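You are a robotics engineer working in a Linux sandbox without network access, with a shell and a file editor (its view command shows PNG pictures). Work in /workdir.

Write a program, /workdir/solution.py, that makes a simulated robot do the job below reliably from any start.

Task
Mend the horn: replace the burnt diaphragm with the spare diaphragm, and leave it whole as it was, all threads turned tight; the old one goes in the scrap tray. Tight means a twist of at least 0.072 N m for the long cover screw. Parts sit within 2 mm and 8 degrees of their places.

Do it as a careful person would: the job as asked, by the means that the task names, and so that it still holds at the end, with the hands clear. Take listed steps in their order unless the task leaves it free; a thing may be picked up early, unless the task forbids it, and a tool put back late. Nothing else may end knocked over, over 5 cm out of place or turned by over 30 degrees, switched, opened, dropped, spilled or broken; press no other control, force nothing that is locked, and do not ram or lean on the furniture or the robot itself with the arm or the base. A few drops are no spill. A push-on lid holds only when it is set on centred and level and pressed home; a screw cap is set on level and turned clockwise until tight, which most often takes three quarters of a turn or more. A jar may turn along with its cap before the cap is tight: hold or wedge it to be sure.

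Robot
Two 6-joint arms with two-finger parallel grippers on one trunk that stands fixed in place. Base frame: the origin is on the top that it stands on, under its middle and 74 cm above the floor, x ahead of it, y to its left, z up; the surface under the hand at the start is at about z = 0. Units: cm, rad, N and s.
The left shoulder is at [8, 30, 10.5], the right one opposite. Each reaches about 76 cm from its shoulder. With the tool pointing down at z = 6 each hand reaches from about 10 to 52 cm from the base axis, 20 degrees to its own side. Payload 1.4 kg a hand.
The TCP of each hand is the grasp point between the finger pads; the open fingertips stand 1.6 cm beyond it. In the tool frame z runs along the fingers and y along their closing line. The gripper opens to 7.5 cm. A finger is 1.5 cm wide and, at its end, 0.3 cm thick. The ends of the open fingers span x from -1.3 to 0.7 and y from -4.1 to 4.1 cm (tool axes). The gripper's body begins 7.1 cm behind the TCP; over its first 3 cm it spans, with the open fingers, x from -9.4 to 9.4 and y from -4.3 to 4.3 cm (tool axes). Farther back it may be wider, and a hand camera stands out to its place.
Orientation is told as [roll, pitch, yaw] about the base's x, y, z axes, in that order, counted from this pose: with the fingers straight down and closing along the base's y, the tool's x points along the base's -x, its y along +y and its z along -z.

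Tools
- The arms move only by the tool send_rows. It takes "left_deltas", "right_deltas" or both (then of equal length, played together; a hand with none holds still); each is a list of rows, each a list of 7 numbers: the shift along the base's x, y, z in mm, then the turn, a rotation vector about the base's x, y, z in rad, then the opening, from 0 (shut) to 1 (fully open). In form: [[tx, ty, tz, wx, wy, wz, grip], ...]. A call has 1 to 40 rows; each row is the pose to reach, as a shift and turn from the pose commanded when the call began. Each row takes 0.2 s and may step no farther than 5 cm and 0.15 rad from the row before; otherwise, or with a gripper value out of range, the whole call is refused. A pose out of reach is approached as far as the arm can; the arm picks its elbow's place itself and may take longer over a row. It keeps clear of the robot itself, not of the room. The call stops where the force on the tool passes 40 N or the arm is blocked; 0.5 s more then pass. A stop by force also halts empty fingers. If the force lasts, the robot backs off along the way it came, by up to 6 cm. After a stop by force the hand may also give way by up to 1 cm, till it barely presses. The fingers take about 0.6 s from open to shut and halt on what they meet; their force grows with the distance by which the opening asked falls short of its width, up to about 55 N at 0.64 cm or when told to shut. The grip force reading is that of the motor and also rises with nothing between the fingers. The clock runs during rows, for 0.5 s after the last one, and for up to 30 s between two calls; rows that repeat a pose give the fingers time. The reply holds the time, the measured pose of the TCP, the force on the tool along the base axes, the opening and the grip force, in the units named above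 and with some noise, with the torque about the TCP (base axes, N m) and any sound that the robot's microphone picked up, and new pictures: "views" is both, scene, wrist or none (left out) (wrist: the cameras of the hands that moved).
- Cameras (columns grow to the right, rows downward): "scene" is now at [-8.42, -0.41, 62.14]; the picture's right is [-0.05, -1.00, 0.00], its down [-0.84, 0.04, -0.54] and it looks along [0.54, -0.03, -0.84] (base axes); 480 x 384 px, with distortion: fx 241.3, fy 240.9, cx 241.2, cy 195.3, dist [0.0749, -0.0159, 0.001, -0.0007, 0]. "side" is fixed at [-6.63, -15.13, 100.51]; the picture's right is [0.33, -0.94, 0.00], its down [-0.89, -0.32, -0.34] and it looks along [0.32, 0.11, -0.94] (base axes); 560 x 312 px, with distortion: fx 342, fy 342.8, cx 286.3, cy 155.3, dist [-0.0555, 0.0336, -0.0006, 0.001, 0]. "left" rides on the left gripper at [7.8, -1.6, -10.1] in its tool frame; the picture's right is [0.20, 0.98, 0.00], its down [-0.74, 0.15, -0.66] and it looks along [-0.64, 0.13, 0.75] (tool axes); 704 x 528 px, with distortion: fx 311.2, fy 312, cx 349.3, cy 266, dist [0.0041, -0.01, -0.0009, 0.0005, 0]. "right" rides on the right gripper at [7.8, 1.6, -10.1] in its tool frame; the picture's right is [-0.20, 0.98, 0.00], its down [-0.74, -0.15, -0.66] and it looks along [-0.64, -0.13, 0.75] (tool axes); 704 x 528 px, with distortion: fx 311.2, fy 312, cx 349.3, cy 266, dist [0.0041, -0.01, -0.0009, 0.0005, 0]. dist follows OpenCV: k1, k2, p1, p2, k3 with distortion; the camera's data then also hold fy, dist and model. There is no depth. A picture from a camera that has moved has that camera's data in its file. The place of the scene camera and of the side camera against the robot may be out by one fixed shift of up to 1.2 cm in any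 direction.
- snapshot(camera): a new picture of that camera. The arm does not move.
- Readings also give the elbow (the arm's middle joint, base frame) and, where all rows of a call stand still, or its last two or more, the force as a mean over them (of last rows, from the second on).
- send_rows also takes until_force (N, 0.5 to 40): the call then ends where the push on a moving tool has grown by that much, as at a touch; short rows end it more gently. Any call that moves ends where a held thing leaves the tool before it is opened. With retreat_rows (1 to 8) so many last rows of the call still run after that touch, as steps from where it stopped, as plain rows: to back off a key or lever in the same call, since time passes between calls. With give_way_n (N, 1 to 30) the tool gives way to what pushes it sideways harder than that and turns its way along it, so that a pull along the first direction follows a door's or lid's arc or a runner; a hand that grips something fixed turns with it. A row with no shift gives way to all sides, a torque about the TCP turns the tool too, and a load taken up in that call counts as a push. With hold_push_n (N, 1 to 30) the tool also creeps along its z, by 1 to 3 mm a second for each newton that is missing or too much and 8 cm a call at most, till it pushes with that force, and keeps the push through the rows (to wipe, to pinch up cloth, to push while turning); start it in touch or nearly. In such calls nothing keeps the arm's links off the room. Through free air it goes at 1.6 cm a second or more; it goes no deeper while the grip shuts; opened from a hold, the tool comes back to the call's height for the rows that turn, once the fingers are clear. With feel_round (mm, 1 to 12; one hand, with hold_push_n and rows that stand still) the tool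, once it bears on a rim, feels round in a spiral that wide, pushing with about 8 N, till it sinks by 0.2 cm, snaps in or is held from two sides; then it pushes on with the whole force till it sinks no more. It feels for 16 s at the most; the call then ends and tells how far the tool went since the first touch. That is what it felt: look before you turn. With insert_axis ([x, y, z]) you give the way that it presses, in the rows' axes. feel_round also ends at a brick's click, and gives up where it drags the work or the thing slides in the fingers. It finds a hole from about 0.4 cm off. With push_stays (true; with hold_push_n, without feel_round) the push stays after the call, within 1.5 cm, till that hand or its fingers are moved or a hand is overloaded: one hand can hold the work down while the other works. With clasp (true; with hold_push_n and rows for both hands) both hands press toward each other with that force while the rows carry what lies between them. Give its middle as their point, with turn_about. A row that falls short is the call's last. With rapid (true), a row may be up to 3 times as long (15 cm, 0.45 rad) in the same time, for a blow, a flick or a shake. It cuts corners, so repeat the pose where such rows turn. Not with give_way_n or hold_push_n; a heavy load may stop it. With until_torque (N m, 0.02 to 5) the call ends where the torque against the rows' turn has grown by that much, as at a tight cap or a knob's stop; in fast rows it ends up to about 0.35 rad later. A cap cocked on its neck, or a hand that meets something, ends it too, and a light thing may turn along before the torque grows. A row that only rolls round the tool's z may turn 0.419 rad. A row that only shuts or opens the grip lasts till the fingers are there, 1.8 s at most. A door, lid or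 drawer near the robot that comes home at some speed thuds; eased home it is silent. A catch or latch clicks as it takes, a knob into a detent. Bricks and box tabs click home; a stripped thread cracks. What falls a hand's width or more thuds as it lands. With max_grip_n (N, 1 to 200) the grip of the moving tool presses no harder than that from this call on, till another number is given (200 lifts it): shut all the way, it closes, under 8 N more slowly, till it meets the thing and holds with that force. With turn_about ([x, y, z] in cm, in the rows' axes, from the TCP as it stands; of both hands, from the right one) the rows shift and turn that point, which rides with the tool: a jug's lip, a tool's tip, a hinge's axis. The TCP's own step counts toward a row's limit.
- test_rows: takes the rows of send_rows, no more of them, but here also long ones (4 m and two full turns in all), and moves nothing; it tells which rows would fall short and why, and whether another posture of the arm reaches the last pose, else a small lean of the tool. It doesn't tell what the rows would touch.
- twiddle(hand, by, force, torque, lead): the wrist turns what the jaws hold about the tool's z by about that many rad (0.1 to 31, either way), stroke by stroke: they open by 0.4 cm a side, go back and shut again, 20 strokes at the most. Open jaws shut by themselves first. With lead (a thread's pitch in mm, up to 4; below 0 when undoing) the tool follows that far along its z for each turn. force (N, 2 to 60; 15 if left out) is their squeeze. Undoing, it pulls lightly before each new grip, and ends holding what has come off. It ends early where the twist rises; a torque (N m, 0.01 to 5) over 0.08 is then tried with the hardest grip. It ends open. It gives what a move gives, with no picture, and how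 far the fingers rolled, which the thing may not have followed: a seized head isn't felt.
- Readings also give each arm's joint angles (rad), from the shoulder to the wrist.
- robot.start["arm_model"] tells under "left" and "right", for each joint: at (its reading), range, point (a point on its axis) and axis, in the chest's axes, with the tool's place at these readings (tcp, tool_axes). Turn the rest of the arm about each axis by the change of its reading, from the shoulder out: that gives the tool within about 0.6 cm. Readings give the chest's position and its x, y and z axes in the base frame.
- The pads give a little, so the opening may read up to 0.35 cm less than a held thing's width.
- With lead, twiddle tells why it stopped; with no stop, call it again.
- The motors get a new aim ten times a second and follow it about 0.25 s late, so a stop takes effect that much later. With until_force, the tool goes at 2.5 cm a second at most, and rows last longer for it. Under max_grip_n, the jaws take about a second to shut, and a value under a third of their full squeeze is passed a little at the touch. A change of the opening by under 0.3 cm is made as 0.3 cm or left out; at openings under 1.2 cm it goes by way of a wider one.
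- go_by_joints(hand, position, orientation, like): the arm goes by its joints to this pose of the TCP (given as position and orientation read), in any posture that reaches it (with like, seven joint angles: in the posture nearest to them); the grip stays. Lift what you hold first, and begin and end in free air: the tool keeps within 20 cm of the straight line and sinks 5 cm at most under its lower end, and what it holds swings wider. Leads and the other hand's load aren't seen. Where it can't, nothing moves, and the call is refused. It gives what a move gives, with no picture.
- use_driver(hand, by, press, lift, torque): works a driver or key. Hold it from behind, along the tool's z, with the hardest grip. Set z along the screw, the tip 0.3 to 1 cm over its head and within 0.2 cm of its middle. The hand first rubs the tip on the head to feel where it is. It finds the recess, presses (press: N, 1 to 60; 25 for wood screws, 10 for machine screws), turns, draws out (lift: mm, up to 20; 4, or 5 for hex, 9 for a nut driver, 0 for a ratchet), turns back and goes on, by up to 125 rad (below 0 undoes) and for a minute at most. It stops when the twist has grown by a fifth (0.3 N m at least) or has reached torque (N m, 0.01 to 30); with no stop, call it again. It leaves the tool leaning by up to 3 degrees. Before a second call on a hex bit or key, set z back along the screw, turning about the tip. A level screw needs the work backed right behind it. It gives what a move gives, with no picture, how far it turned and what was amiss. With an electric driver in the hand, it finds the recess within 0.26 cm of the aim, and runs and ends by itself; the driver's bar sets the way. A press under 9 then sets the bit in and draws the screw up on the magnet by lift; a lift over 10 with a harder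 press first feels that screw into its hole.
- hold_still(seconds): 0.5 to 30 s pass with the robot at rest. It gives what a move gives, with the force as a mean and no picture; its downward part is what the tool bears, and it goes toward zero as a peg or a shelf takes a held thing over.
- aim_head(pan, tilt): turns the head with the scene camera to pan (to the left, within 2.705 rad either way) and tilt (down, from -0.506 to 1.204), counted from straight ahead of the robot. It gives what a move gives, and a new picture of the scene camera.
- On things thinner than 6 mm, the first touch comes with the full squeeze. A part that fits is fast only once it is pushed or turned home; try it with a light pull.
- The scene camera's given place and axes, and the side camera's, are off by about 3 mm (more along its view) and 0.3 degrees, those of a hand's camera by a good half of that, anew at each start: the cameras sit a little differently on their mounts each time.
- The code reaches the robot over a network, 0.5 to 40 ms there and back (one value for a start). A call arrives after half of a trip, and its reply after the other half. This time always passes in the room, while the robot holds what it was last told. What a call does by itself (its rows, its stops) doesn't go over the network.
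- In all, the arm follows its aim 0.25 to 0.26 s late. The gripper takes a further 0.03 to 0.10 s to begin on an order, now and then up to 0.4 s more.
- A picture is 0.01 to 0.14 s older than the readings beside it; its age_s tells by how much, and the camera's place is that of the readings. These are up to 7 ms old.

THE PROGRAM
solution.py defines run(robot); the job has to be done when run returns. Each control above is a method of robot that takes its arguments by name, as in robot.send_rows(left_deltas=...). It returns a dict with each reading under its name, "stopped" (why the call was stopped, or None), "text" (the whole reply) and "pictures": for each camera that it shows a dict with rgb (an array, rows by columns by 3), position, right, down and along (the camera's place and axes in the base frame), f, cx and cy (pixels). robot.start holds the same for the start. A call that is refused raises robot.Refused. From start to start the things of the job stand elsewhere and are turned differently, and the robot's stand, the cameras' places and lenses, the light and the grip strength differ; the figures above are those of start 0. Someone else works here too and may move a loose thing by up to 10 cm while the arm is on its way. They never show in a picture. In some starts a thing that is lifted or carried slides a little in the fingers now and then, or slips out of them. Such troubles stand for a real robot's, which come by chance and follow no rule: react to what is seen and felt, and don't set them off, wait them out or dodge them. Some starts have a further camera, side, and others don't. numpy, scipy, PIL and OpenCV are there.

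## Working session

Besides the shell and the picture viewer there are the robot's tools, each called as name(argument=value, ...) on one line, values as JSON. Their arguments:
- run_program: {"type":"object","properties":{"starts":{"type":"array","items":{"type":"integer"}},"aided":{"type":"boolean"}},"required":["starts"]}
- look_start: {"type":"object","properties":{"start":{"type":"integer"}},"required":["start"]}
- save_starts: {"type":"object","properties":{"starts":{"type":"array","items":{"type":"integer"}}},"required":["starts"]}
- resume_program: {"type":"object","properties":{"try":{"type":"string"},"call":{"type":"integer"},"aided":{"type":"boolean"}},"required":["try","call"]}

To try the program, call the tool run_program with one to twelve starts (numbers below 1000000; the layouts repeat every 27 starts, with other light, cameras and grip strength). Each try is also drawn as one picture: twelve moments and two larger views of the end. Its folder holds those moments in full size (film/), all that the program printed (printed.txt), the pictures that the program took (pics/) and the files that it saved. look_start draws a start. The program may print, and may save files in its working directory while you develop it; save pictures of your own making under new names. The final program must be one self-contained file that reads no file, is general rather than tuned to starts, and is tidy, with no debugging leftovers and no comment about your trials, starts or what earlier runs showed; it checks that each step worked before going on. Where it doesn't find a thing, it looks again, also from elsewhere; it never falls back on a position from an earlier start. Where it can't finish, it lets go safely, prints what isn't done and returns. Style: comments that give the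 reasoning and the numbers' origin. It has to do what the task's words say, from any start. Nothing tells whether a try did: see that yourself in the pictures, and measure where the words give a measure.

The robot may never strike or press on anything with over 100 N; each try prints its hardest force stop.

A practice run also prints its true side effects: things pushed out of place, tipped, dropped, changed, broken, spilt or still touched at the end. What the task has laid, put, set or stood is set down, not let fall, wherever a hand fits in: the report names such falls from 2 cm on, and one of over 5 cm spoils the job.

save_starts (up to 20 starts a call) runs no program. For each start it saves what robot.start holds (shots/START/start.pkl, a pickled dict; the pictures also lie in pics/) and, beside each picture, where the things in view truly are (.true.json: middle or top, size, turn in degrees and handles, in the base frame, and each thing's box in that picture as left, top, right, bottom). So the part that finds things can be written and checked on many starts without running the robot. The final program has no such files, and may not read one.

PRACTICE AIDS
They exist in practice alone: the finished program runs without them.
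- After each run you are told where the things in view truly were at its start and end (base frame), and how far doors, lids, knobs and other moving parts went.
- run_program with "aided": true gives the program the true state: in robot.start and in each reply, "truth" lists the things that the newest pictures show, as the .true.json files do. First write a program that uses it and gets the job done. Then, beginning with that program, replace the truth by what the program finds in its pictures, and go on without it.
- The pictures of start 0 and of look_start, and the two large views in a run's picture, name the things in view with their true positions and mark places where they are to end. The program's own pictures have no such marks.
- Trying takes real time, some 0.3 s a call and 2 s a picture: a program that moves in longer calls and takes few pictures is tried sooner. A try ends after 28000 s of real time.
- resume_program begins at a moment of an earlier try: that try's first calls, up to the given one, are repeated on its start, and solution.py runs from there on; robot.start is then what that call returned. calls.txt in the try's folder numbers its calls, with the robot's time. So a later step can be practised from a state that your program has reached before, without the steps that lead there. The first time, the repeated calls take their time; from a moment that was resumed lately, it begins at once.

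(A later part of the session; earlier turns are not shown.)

```bash
cd /workdir; cut -c1-200 runs/028_start0/printed.txt | sed 's/ sd \[[^]]*\]//' | head -230
```

```text
=== STEP 9 put on the cover call 340 t 510.9 real 0
> inspect(cover, left) #340 t511
 .  342 l cover 0.80/176 step [-1.1  1.2 -3.3  0.7  0.5  0.4] ERR [-5.2  7.  -0.1] mm yaw 0 tilt 0
> install(cover) #342 t519
 > pick(left, cover, [-0.42  0.53  4.44]) #342 t519
  = left.grip(5.40) None at [31.61 35.2   9.56] w 5.43 F [0.0, 0.0, -0.5] calls 1
  .  345 l cover 0.74/117 step [ 0.5 -1.4  1.5  0.  -0.2  0.1] ERR [-5.3  6.8 -0. ] mm yaw 1 tilt 0
  .  347 l cover 0.83/180 step [ 0.   0.1 -0.3  0.2 -0.   0. ] ERR [-5.3  6.8 -0. ] mm yaw 1 tilt 0
  .  349 l cover 0.84/162 step [ 0.3  0.5 -0.1  0.1 -0.   0. ] ERR [-5.3  6.8 -0. ] mm yaw 1 tilt 0
  = left.settle([30.83 35.14  4.44], (0.15,0.15,0.10), 0.03) True at [30.91 35.11  4.44] w 5.40 F [-1.6, -0.7, 1.5] calls 0
  = left.grip(0) None at [30.93 35.12  4.46] w 3.94 F [1.4, 0.9, -0.3] calls 1
  = left.dip(1.60) 0.04 at [31.32 35.15  6.07] w 3.92 F [0.5, -0.3, -1.7] calls 3
  = left.dip(3) 0.06 at [31.63 35.54  9.05] w 3.92 F [2.0, 0.4, -2.0] calls 3
  .  357 l cover 0.88/162 step [ 0.   0.1  0.1  0.2 -0.1 -0.1] ERR [-4.9  6.9  0.9] mm yaw 1 tilt 11
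 < pick True
 > seat(cover) #357 t540
  .  359 l cover 0.89/163 step [-0.1  0.4  0.1  0.2  0.   0.3] ERR [-7.6 -1.1  4.6] mm yaw -0 tilt 5
  .  359 l horn 1.00/61 step [ 0.6 -0.6  4.5 -0.4 -0.3 -0. ] ERR [-9.2 -0.9 -0.5] mm yaw -1 tilt 0
  .  361 l cover 0.89/145 step [-0.1  0.1  0.1  0.1 -0.   0. ] ERR [-8.5 -0.6 -0.3] mm yaw -0 tilt 3
  .  361 l horn 0.92/83 step [ 0.1  0.4  0.  -0.1  0.   0. ] ERR [-9.2 -0.8 -0.5] mm yaw -1 tilt 0
  .  363 l cover 0.84/124 step [ 0.  -0.1  0.  -0.  -0.  -0. ] ERR [-8.3 -1.8 -0.5] mm yaw -1 tilt 2
  .  363 l horn 0.98/100 step [-0.5 -0.4  0.2 -0.1  0.  -0. ] ERR [-9.2 -0.8 -0.5] mm yaw -1 tilt 0
  = left.settle([36.56 -9.62 13.12], (0.06,0.06,0.15), 0.01, [2.06 0.06 3.96]) True at [36.57 -9.58 13.15] w 3.92 F [-3.3, 3.2, -2.3] calls 9
  .  373 l horn 0.98/99 step [-0.  -0.1  0.1 -0.1  0.  -0. ] ERR [-9.2 -0.8 -0.5] mm yaw -1 tilt 0
  .  373 l cover 0.86/127 step [ 0.  -0.   0.1 -0.  -0.   0.1] ERR [-8.2 -1.3 -0.8] mm yaw -1 tilt 1
  = left.dip(-0.97, [2.06 0.06 3.96]) 0.05 at [36.66 -9.63 12.16] w 3.92 F [-0.1, 0.3, 0.0] calls 3
  .  377 l cover 0.83/119 step [-0.  -0.   0.  -0.   0.1  0.1] ERR [-8.6 -1.5 -0.7] mm yaw -0 tilt 0
  .  377 l horn 1.00/116 step [ 0.1  0.2 -0.4  0.   0.   0.1] ERR [-9.2 -0.8 -0.5] mm yaw -1 tilt 0
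  = left.grip(5.40) None at [36.66 -9.65 12.3 ] w 5.40 F [-1.1, -1.6, 0.8] calls 1
  = left.dip(3) 0.21 at [36.61 -9.56 15.05] w 5.40 F [0.7, -2.0, -0.1] calls 3
  .  382 l horn 1.00/61 step [-0.  -0.4  1.4 -0.2 -0.1 -0. ] ERR [-9.2 -0.8 -0.5] mm yaw -1 tilt 0
  .  382 l cover 0.81/145 step [ 0.2  0.5 -0.3  0.4  0.3 -0.1] ERR [-9.  -1.4 -0.4] mm yaw -1 tilt 0
  = left.grip(7.50) None at [36.72 -9.65 14.86] w 7.51 F [-1.5, 0.5, -0.1] calls 1
 < seat True
< install True
=== STEP 10 set the driver to drive in call 383 t 574.0 real 116
.  386 r driver 0.96/107 step [-0.3 -0.1 -0.2 -0.  -0.2  0. ] ERR [-8.3 -2.3  0.9] mm tilt [ 0.8 -0.1]
= drives_in() False 
= left.grip(7.50) None at [20.19 -1.39 25.27] w 7.51 F [0.0, 0.3, -0.2] calls 1
.  390 l driver 0.95/94 step [-0.6 -0.3  0.6 -0.1  0.  -0.1] ERR [-8.4 -2.5  0.9] mm tilt [ 0.8 -0. ]
= left.grip(0) None at [20.22 -1.36 25.23] w 5.70 F [-0.5, 0.2, -1.0] calls 1
.  393 l driver 0.86/77 step [ 0.4  0.6 -0.9  0.1  0.  -0.1] ERR [-8.3 -2.2  0.7] mm tilt [ 0.9 -0.1]
= left.settle([23.69 -8.39 25.65], (0.15,0.15,0.15), 0.04, [0.  0.  1.9]) True at [23.77 -8.36 25.63] w 0.00 F [-1.5, 1.7, -1.3] calls 2
   ## 399 heard: click
.  401 r driver 0.96/107 step [-0.1 -0.1 -0.1 -0.  -0.2  0. ] ERR [-8.2 -1.4  1.8] mm tilt [ 0.8 -0.2]
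= drives_in() True 
= left.grip(7.50) None at [20.06 -0.98 26.03] w 7.45 F [0.3, 0.0, 0.2] calls 1
=== STEP 11 tighten the cover screws call 404 t 616.6 real 159
> inspect(horn, left) #404 t617
 .  406 l horn 0.99/194 step [ 1.8  1.8 -1.2  0.1  0.1  0.3] ERR [-8.8 -0.6 -0.5] mm yaw -1 tilt 0
> drive(2, 11.10, 10.70) #407 t623
 > aim_driver(2, 11.45, (0,0)) #407 t623
  .  409 r driver 0.98/121 step [ 0.7 -0.3 -0.  -0.1 -0.4 -0. ] ERR [-7.7 -0.5  0.4] mm tilt [ 0.3 -0.5]
  .  411 l horn 0.98/216 step [-1.1 -2.   1.5 -0.2 -0.1 -0.3] ERR [-8.8 -0.6 -0.5] mm yaw -1 tilt 0
  .  411 l driver 0.98/73 step [ 0.9 -0.6 -0.  -0.  -0.2  0. ] ERR [-6.6 -0.6  0.4] mm tilt [ 0.2 -0.5]
  .  414 l horn 0.98/203 step [-0.9  0.1 -1.7  0.2  0.2  0. ] ERR [-8.9 -0.6 -0.5] mm yaw -1 tilt 0
  .  414 l driver 1.00/95 step [-1.2  1.5 -0.8  0.2  0.1  0.1] ERR [-9.  -0.7  0.6] mm tilt [ 0.5 -0.1]
  = right.settle([ 35.61 -13.16  27.86], (0.05,0.05,0.25), 0.03, [12.03 -0.04 11.16]) True at [ 35.62 -13.08  27.87] w 4.16 F [1.2, 0.7, -2.0] calls 3
  .  418 l horn 0.97/201 step [ 0.1 -0.1 -0.1 -0.   0.   0. ] ERR [-9.  -0.8 -0.5] mm yaw -1 tilt 0
  .  418 l driver 0.96/91 step [-0.  -0.1  0.1  0.  -0.1 -0. ] ERR [-8.9 -0.8  0.9] mm tilt [ 0.5 -0.4]
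 < aim_driver True
 > run_driver(2, 11.10) #418 t641
  = right.dip(-0.72, [12.03 -0.04 11.16]) 0.09 at [ 35.93 -12.97  27.28] w 4.16 F [-2.7, -1.1, -3.3] calls 3
  p (2, 4, 4) tip [ 34.84 -13.64  10.91] F [1.0, 0.8, 0.4] [0.03, -0.19, -0.01]
  .  423 l horn 0.98/202 step [ 0. -0. -0. -0.  0.  0.] ERR [-9.  -0.8 -0.5] mm yaw -1 tilt 0
  .  423 l driver 0.97/90 step [ 0.2  0.1  0.4 -0.  -0.1 -0. ] ERR [-8.4 -1.3  0.5] mm tilt [ 0.3 -0.6]
  p (6, 6) tip [ 34.88 -13.64  10.93] F [-0.1, -1.7, 0.6] [0.11, -0.13, 0.01]
  p (8, 8) tip [ 34.83 -13.61  10.93] F [0.4, 0.7, 3.0] [0.09, -0.12, 0.0]
  p (10, 10) tip [ 34.84 -13.61  10.92] F [-0.4, 1.1, 4.5] [0.07, -0.16, 0.0]
  p (12, 12) tip [ 34.79 -13.63  10.85] F [1.4, 0.1, 5.0] [0.12, -0.15, 0.03]
  p (14, 14) tip [ 34.65 -13.7   10.76] F [-0.5, 0.5, 6.4] [0.1, -0.14, 0.0]
  p (14, 14) tip [ 34.63 -13.71  10.68] F [0.7, 0.1, 5.2] [0.19, -0.17, 0.03]
  p (14, 14) tip [ 34.64 -13.71  10.63] F [0.8, 1.1, 6.1] [0.16, -0.18, -0.03]
  p (14, 14) tip [ 34.66 -13.74  10.57] F [1.3, 0.8, 5.7] [0.17, -0.23, 0.05]
  p (14, 14) tip [ 34.65 -13.7   10.47] F [1.2, 1.1, 5.2] [0.2, -0.25, -0.02]
  p (10, 7, 5, 5) tip [ 34.88 -13.69  10.48] F [0.0, 0.0, -2.2] [0.09, -0.14, 0.17]
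  .  434 l horn 0.98/203 step [-0. -0. -0. -0.  0.  0.] ERR [-9.  -0.8 -0.5] mm yaw -1 tilt 0
  .  434 l driver 0.95/98 step [-0.3  0.4 -0.4 -0.   0.1  0.1] ERR [-8.6 -0.8  0.5] mm tilt [ 0.4 -0.3]
  p (3, 0, 0) tip [ 34.87 -13.68  10.42] F [1.1, 0.8, -3.3] [-0.05, -0.04, 0.14]
  = right.dip(1.89, [12.03 -0.04 11.16]) 0.13 at [ 35.2  -13.31  28.77] w 4.16 F [0.6, 2.1, -1.3] calls 3
 < run_driver 10.43
> drive(0, 11.10, 10.70) #438 t661
 > aim_driver(0, 11.45, (0,0)) #438 t661
  .  440 r driver 0.99/113 step [ 0.5  0.   0.1  0.  -0.2 -0. ] ERR [-7.5 -0.8 -0.5] mm tilt [ 0.3 -0.3]
  .  442 l horn 0.98/206 step [ 0.8  0.5 -0.1 -0.   0.   0.1] ERR [-9.  -0.8 -0.5] mm yaw -1 tilt 0
  .  442 l driver 0.98/91 step [-0.5 -0.1  0.8  0.1  0.2 -0.1] ERR [-8.2 -1.3  0.2] mm tilt [ 0.5 -0.3]
  .  445 l horn 1.00/205 step [ 0.3  0.2  1.3 -0.1 -0.1 -0. ] ERR [-9.2 -1.  -0.5] mm yaw -1 tilt 0
  .  445 l driver 1.00/69 step [-0.2 -0.1 -1.3 -0.3  0.5  0.2] ERR [-8.3 -2.3 -0.5] mm tilt [0.8 0. ]
  = right.settle([41.77 -9.71 27.8 ], (0.05,0.05,0.25), 0.03, [12.06 -0.05 11.13]) True at [41.72 -9.68 27.62] w 4.16 F [1.3, -0.2, -3.0] calls 3
  .  449 l horn 1.00/206 step [-0.1  0.1  0.2  0.  -0.1 -0.1] ERR [-9.2 -1.  -0.5] mm yaw -1 tilt 0
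  .  449 l driver 0.98/82 step [-0.1 -0.3 -0.1 -0.   0.1  0. ] ERR [-8.1 -1.7  0.1] mm tilt [0.6 0.2]
 < aim_driver True
 > run_driver(0, 11.10) #449 t678
  = right.dip(-0.50, [12.06 -0.05 11.13]) 0.17 at [41.91 -9.63 27.15] w 4.16 F [-0.8, -0.4, -2.5] calls 3
  p (2, 4, 4) tip [ 41.06 -10.19  10.81] F [-0.7, 0.6, 0.3] [0.09, -0.13, -0.01]
  .  454 l horn 1.00/206 step [-0.1  0.   0.1 -0.  -0.1 -0. ] ERR [-9.2 -1.  -0.5] mm yaw -1 tilt 0
  .  454 l driver 0.98/82 step [ 0.1 -0.3  0.4 -0.1  0.  -0. ] ERR [-8.1 -2.1 -0.6] mm tilt [ 0.4 -0. ]
  p (6, 6) tip [ 41.08 -10.18  10.87] F [2.4, 1.7, 6.0] [0.02, 0.08, -0.07]
  p (8, 8) tip [ 41.08 -10.21  10.87] F [0.5, 0.4, 3.4] [0.14, -0.17, 0.02]
  p (10, 10) tip [ 41.03 -10.22  10.85] F [0.9, 1.7, 6.5] [0.1, -0.06, -0.02]
  p (12, 12) tip [ 41.02 -10.2   10.79] F [-0.7, -0.2, 4.9] [0.08, -0.1, 0.02]
  p (14, 14) tip [ 40.89 -10.22  10.7 ] F [1.7, 1.7, 8.6] [0.11, -0.09, -0.01]
  p (14, 14) tip [ 40.85 -10.22  10.62] F [0.5, 1.6, 7.9] [0.12, -0.22, -0.01]
  p (14, 14) tip [ 40.85 -10.28  10.58] F [0.8, 1.9, 7.4] [0.19, -0.23, 0.03]
  p (14, 14) tip [ 40.87 -10.27  10.51] F [0.9, 1.6, 7.7] [0.24, -0.16, 0.04]
  p (14, 14) tip [ 40.86 -10.28  10.41] F [0.4, -0.1, 9.6] [-0.03, -0.01, 0.06]
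   ## 464 heard: click
  p (10, 7, 5, 5) tip [ 40.91 -10.38  10.4 ] F [1.3, 0.6, 3.1] [-0.06, 0.02, 0.14]
  .M 465 l horn 1.00/205 step [-1.9  2.5  0.2 -0.  -0.1 -5.5] ERR [-9.2 -0.5 -0.5] mm yaw -0 tilt 0
  .  465 l driver 1.00/76 step [ 0.8 -1.3 -0.4 -0.2  0.1  0. ] ERR [-7.3 -3.  -0.4] mm tilt [ 0.3 -0.1]
  p (3, 0, 0) tip [ 40.98 -10.5   10.34] F [1.5, 1.2, 0.0] [-0.13, 0.07, 0.23]
  = right.dip(1.93, [12.06 -0.05 11.13]) -0.18 at [ 41.16 -10.01  28.75] w 4.16 F [2.6, 2.5, 0.2] calls 3
 > aim_driver(0, 11.45, (0,0)) #469 t699
  .  471 r driver 0.99/113 step [ 0.4  0.   0.1 -0.  -0.3 -0.1] ERR [-6.6 -4.2 -0.9] mm tilt [0.1 0.4]
  .  472 l horn 1.00/205 step [ 0.  -0.1  0.   0.  -0.   0. ] ERR [-9.9 -0.7 -0.5] mm yaw -0 tilt 0
  .  472 l driver 1.00/80 step [-0.   0.2  1.1 -0.1  0.1  0.1] ERR [-6.7 -4.1  0.1] mm tilt [0.1 0.5]
  .  475 l horn 0.98/208 step [ 0.3  0.4 -1.3  0.1  0.1  0.1] ERR [-10.   -0.7  -0.5] mm yaw -0 tilt 0
  .  475 l driver 0.98/95 step [-1.9  2.  -0.7  0.3  0.2 -0.1] ERR [-8.9 -1.7  0.4] mm tilt [0.8 0.2]
  = right.settle([41.52 -9.88 27.8 ], (0.05,0.05,0.25), 0.03, [12.07 -0.04 11.11]) True at [41.43 -9.95 27.63] w 4.16 F [1.1, 0.6, -2.9] calls 8
  .  484 l horn 0.98/209 step [ 0.1 -0.1 -0.1 -0.   0.1  0. ] ERR [-9.5 -0.6 -0.5] mm yaw -0 tilt 0
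  .  484 l driver 1.00/93 step [-0.3  0.  -0.1 -0.  -0.1 -0.1] ERR [-8.7 -2.3  0.4] mm tilt [ 0.4 -0.1]
  = right.settle([41.55 -9.87 27.8 ], (0.05,0.05,0.25), 0.03, [12.07 -0.04 11.11]) True at [ 41.31 -10.    27.73] w 4.16 F [2.9, 1.8, -0.5] calls 4
  .  489 l horn 0.98/209 step [ 0. -0. -0. -0.  0.  0.] ERR [-9.3 -0.6 -0.5] mm yaw -0 tilt 0
  .  489 l driver 0.93/89 step [-0.3  0.1  0.2  0.  -0.  -0.1] ERR [-8.6 -1.8 -0.5] mm tilt [0.7 0. ]
 < aim_driver True
 > run_driver(0, 11.10) #489 t722
  = right.dip(-0.64, [12.07 -0.04 11.11]) -0.14 at [41.6  -9.88 26.79] w 4.16 F [-2.6, -2.0, -5.4] calls 2
  p (2, 4, 4) tip [ 40.82 -10.34  10.44] F [-0.5, -0.3, -1.9] [0.11, -0.18, 0.01]
  .  493 l horn 0.99/210 step [ 0. -0. -0. -0.  0.  0.] ERR [-9.2 -0.5 -0.5] mm yaw -0 tilt 0
  .  493 l driver 0.98/92 step [-0.1  0.   0.2 -0.  -0.  -0. ] ERR [-8.9 -1.4 -0.4] mm tilt [0.7 0.1]
  p (6, 6) tip [ 40.79 -10.33  10.47] F [-0.1, 0.7, 6.6] [-0.13, 0.19, 0.27]
  p (8, 8) tip [ 40.78 -10.29  10.4 ] F [0.8, 0.4, 3.5] [0.01, -0.09, 0.14]
   ## 496 heard: click
  p (10, 10) tip [ 40.77 -10.3   10.41] F [0.1, -0.6, 6.6] [-0.06, 0.08, 0.26]
  p (12, 12) tip [ 40.73 -10.28  10.43] F [1.9, 0.0, 10.1] [-0.03, 0.02, 0.18]
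  p (14, 14) tip [ 40.61 -10.33  10.37] F [0.3, -0.2, 10.0] [0.0, -0.04, 0.25]
  p (14, 14) tip [ 40.61 -10.33  10.37] F [0.0, -0.2, 11.0] [-0.02, 0.01, 0.22]
  p (14, 14) tip [ 40.61 -10.33  10.37] F [0.9, -0.3, 8.2] [-0.01, -0.02, 0.19]
  p (14, 14) tip [ 40.61 -10.33  10.37] F [0.9, -0.6, 10.0] [0.01, -0.02, 0.19]
  p (14, 14) tip [ 40.61 -10.33  10.37] F [1.1, 0.9, 8.7] [0.0, 0.02, 0.22]
  p (10, 7, 5, 5) tip [ 40.81 -10.32  10.4 ] F [0.8, 0.0, 3.1] [-0.1, 0.06, 0.28]
  .  504 l horn 0.98/207 step [-0. -0. -0. -0.  0.  0.] ERR [-9.2 -0.5 -0.5] mm yaw -0 tilt 0
  .  504 l driver 0.96/93 step [-0.2 -0.6 -0.1 -0.   0.  -0.1] ERR [-8.7 -1.8 -0. ] mm tilt [ 0.5 -0.1]
  p (3, 0, 0) tip [ 40.86 -10.43  10.37] F [1.5, -1.2, -0.3] [-0.08, 0.11, 0.26]
  = right.dip(1.90, [12.07 -0.04 11.11]) 1.40 at [41.44 -9.87 26.93] w 4.16 F [6.5, 2.9, -2.8] calls 1
 < run_driver 10.43
> drive(1, 11.10, 10.70) #506 t740
 > aim_driver(1, 11.45, (0,0)) #506 t740
  .  508 r driver 0.99/76 step [ 0.8  0.1  0.1  0.  -0.4  0.1] ERR [-8.7 -0.4  0.1] mm tilt [ 0.6 -0.5]
  .  510 l horn 0.98/222 step [-0.4 -0.8  0.5 -0.  -0.  -0.1] ERR [-9.2 -0.7 -0.5] mm yaw -0 tilt 0
  .  510 l driver 0.95/92 step [-0.2 -0.2  0.   0.1  0.3 -0.1] ERR [-8.7 -0.9  0.1] mm tilt [ 0.8 -0.4]
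  .  513 l horn 0.98/206 step [-0.1 -0.2 -0.2  0.   0.  -0.1] ERR [-9.2 -0.8 -0.5] mm yaw -0 tilt 0
  .  513 l driver 1.00/104 step [ 0.9  0.5 -0.5  0.2 -0.1  0.1] ERR [-8.2 -0.6  0.7] mm tilt [ 0.6 -0.1]
  = right.settle([35.76 -5.57 27.84], (0.05,0.05,0.25), 0.03, [12.03 -0.02 11.15]) True at [35.69 -5.62 27.82] w 4.16 F [2.1, 1.3, -1.1] calls 7
  .  521 l horn 0.97/205 step [-0. -0.  0.  0. -0. -0.] ERR [-9.1 -0.9 -0.5] mm yaw -0 tilt 0
  .  521 l driver 1.00/106 step [ 0.1 -0.3  0.1  0.1 -0.   0. ] ERR [-8.1 -0.4  0.5] mm tilt [ 0.4 -0.2]
 < aim_driver True
 > run_driver(1, 11.10) #521 t760
  = right.dip(-0.69, [12.03 -0.02 11.15]) 0.09 at [35.97 -5.5  27.13] w 4.16 F [-1.2, -0.8, -2.8] calls 3
  p (2, 4, 4) tip [35.04 -6.11 10.83] F [0.0, 0.7, 0.0] [0.06, -0.09, -0.01]
  .  526 l horn 0.98/206 step [-0.1  0.   0.   0.  -0.  -0. ] ERR [-9.3 -0.9 -0.5] mm yaw -0 tilt 0
  .  526 l driver 1.00/107 step [ 0.4 -0.4  0.1  0.   0.  -0. ] ERR [-8.1 -1.2  0.4] mm tilt [ 0.7 -0.4]
  p (6, 6) tip [35.09 -6.1  10.87] F [1.7, 1.0, 5.2] [0.02, 0.01, 0.01]
  p (8, 8) tip [35.06 -6.09 10.85] F [0.6, 0.9, 2.0] [0.18, -0.14, 0.0]
  p (10, 10) tip [35.07 -6.04 10.85] F [1.4, 0.7, 4.5] [0.15, -0.19, 0.01]
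  p (12, 12) tip [34.99 -6.13 10.74] F [-0.8, -0.7, 4.0] [0.13, -0.06, 0.01]
  p (14, 14) tip [34.94 -6.18 10.66] F [2.0, 1.8, 9.7] [0.13, -0.12, 0.03]
  p (14, 14) tip [34.91 -6.17 10.59] F [0.9, 2.7, 8.9] [0.17, -0.13, 0.02]
  p (14, 14) tip [34.87 -6.2  10.51] F [2.0, 2.3, 8.3] [0.26, -0.19, 0.05]
  p (14, 14) tip [34.88 -6.2  10.47] F [2.3, 0.5, 7.2] [0.21, -0.14, 0.06]
   ## 535 heard: click
  p (14, 14) tip [34.84 -6.24 10.45] F [1.5, -0.2, 7.4] [0.15, -0.17, 0.2]
  p (10, 7, 5, 5) tip [35.08 -6.18 10.47] F [0.9, -0.2, 3.2] [-0.07, 0.03, 0.28]
  .  537 l horn 0.92/192 step [-0.6 -0.6 -0.1  0.2 -0.2 -0.1] ERR [-8.2 -1.  -0.5] mm yaw 1 tilt 0
  .  537 l driver 1.00/126 step [-0.1 -0.7 -0.2 -0.1  0.2  0.1] ERR [-7.6 -1.2  0.4] mm tilt [ 0.7 -0.3]
  p (3, 0, 0) tip [35.19 -6.23 10.4 ] F [1.8, -0.5, -2.0] [-0.06, 0.0, 0.26]
  = right.dip(1.91, [12.03 -0.02 11.15]) 1.44 at [35.89 -5.47 26.89] w 4.16 F [3.0, 2.2, -4.3] calls 1
 < run_driver 10.44
=== STEP 12 put the driver back call 540 t 784.8 real 400
> inspect(tool block, right) #540 t785
 .  543 r tool block 0.97/66 step [-4.6 -0.9 -3.4 -0.4  1.   0.5] ERR [-12.3  -3.6   0.1] mm yaw -1 tilt 0
.  544 r driver 0.99/123 step [-0.1 -0.2  0.  -0.1 -0.  -0.1] ERR [-9.2 -1.7  2. ] mm tilt [-0.   0.5]
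= right.settle([ 43.06 -43.89  24.11], (0.10,0.10,0.25), 0.03, [12.08 -0.04 11.1 ]) True at [ 43.29 -44.13  24.05] w 4.16 F [3.4, -2.1, -1.1] calls 7
= right.dip(-2.06, [12.08 -0.04 11.1 ]) -0.20 at [ 44.11 -44.41  21.88] w 4.16 F [0.2, -0.2, -1.5] calls 3
= right.dip(-0.56, [12.08 -0.04 11.1 ]) 0.33 at [ 43.42 -43.92  17.12] w 4.16 F [-3.2, 1.0, -1.3] calls 3
= right.grip(7.50) None at [ 43.45 -43.93  17.23] w 7.48 F [2.2, -0.5, 0.4] calls 1
=== STEP 13 take the hands away call 563 t 821.5 real 433
=== DONE call 565 t 826.4 real 435
```

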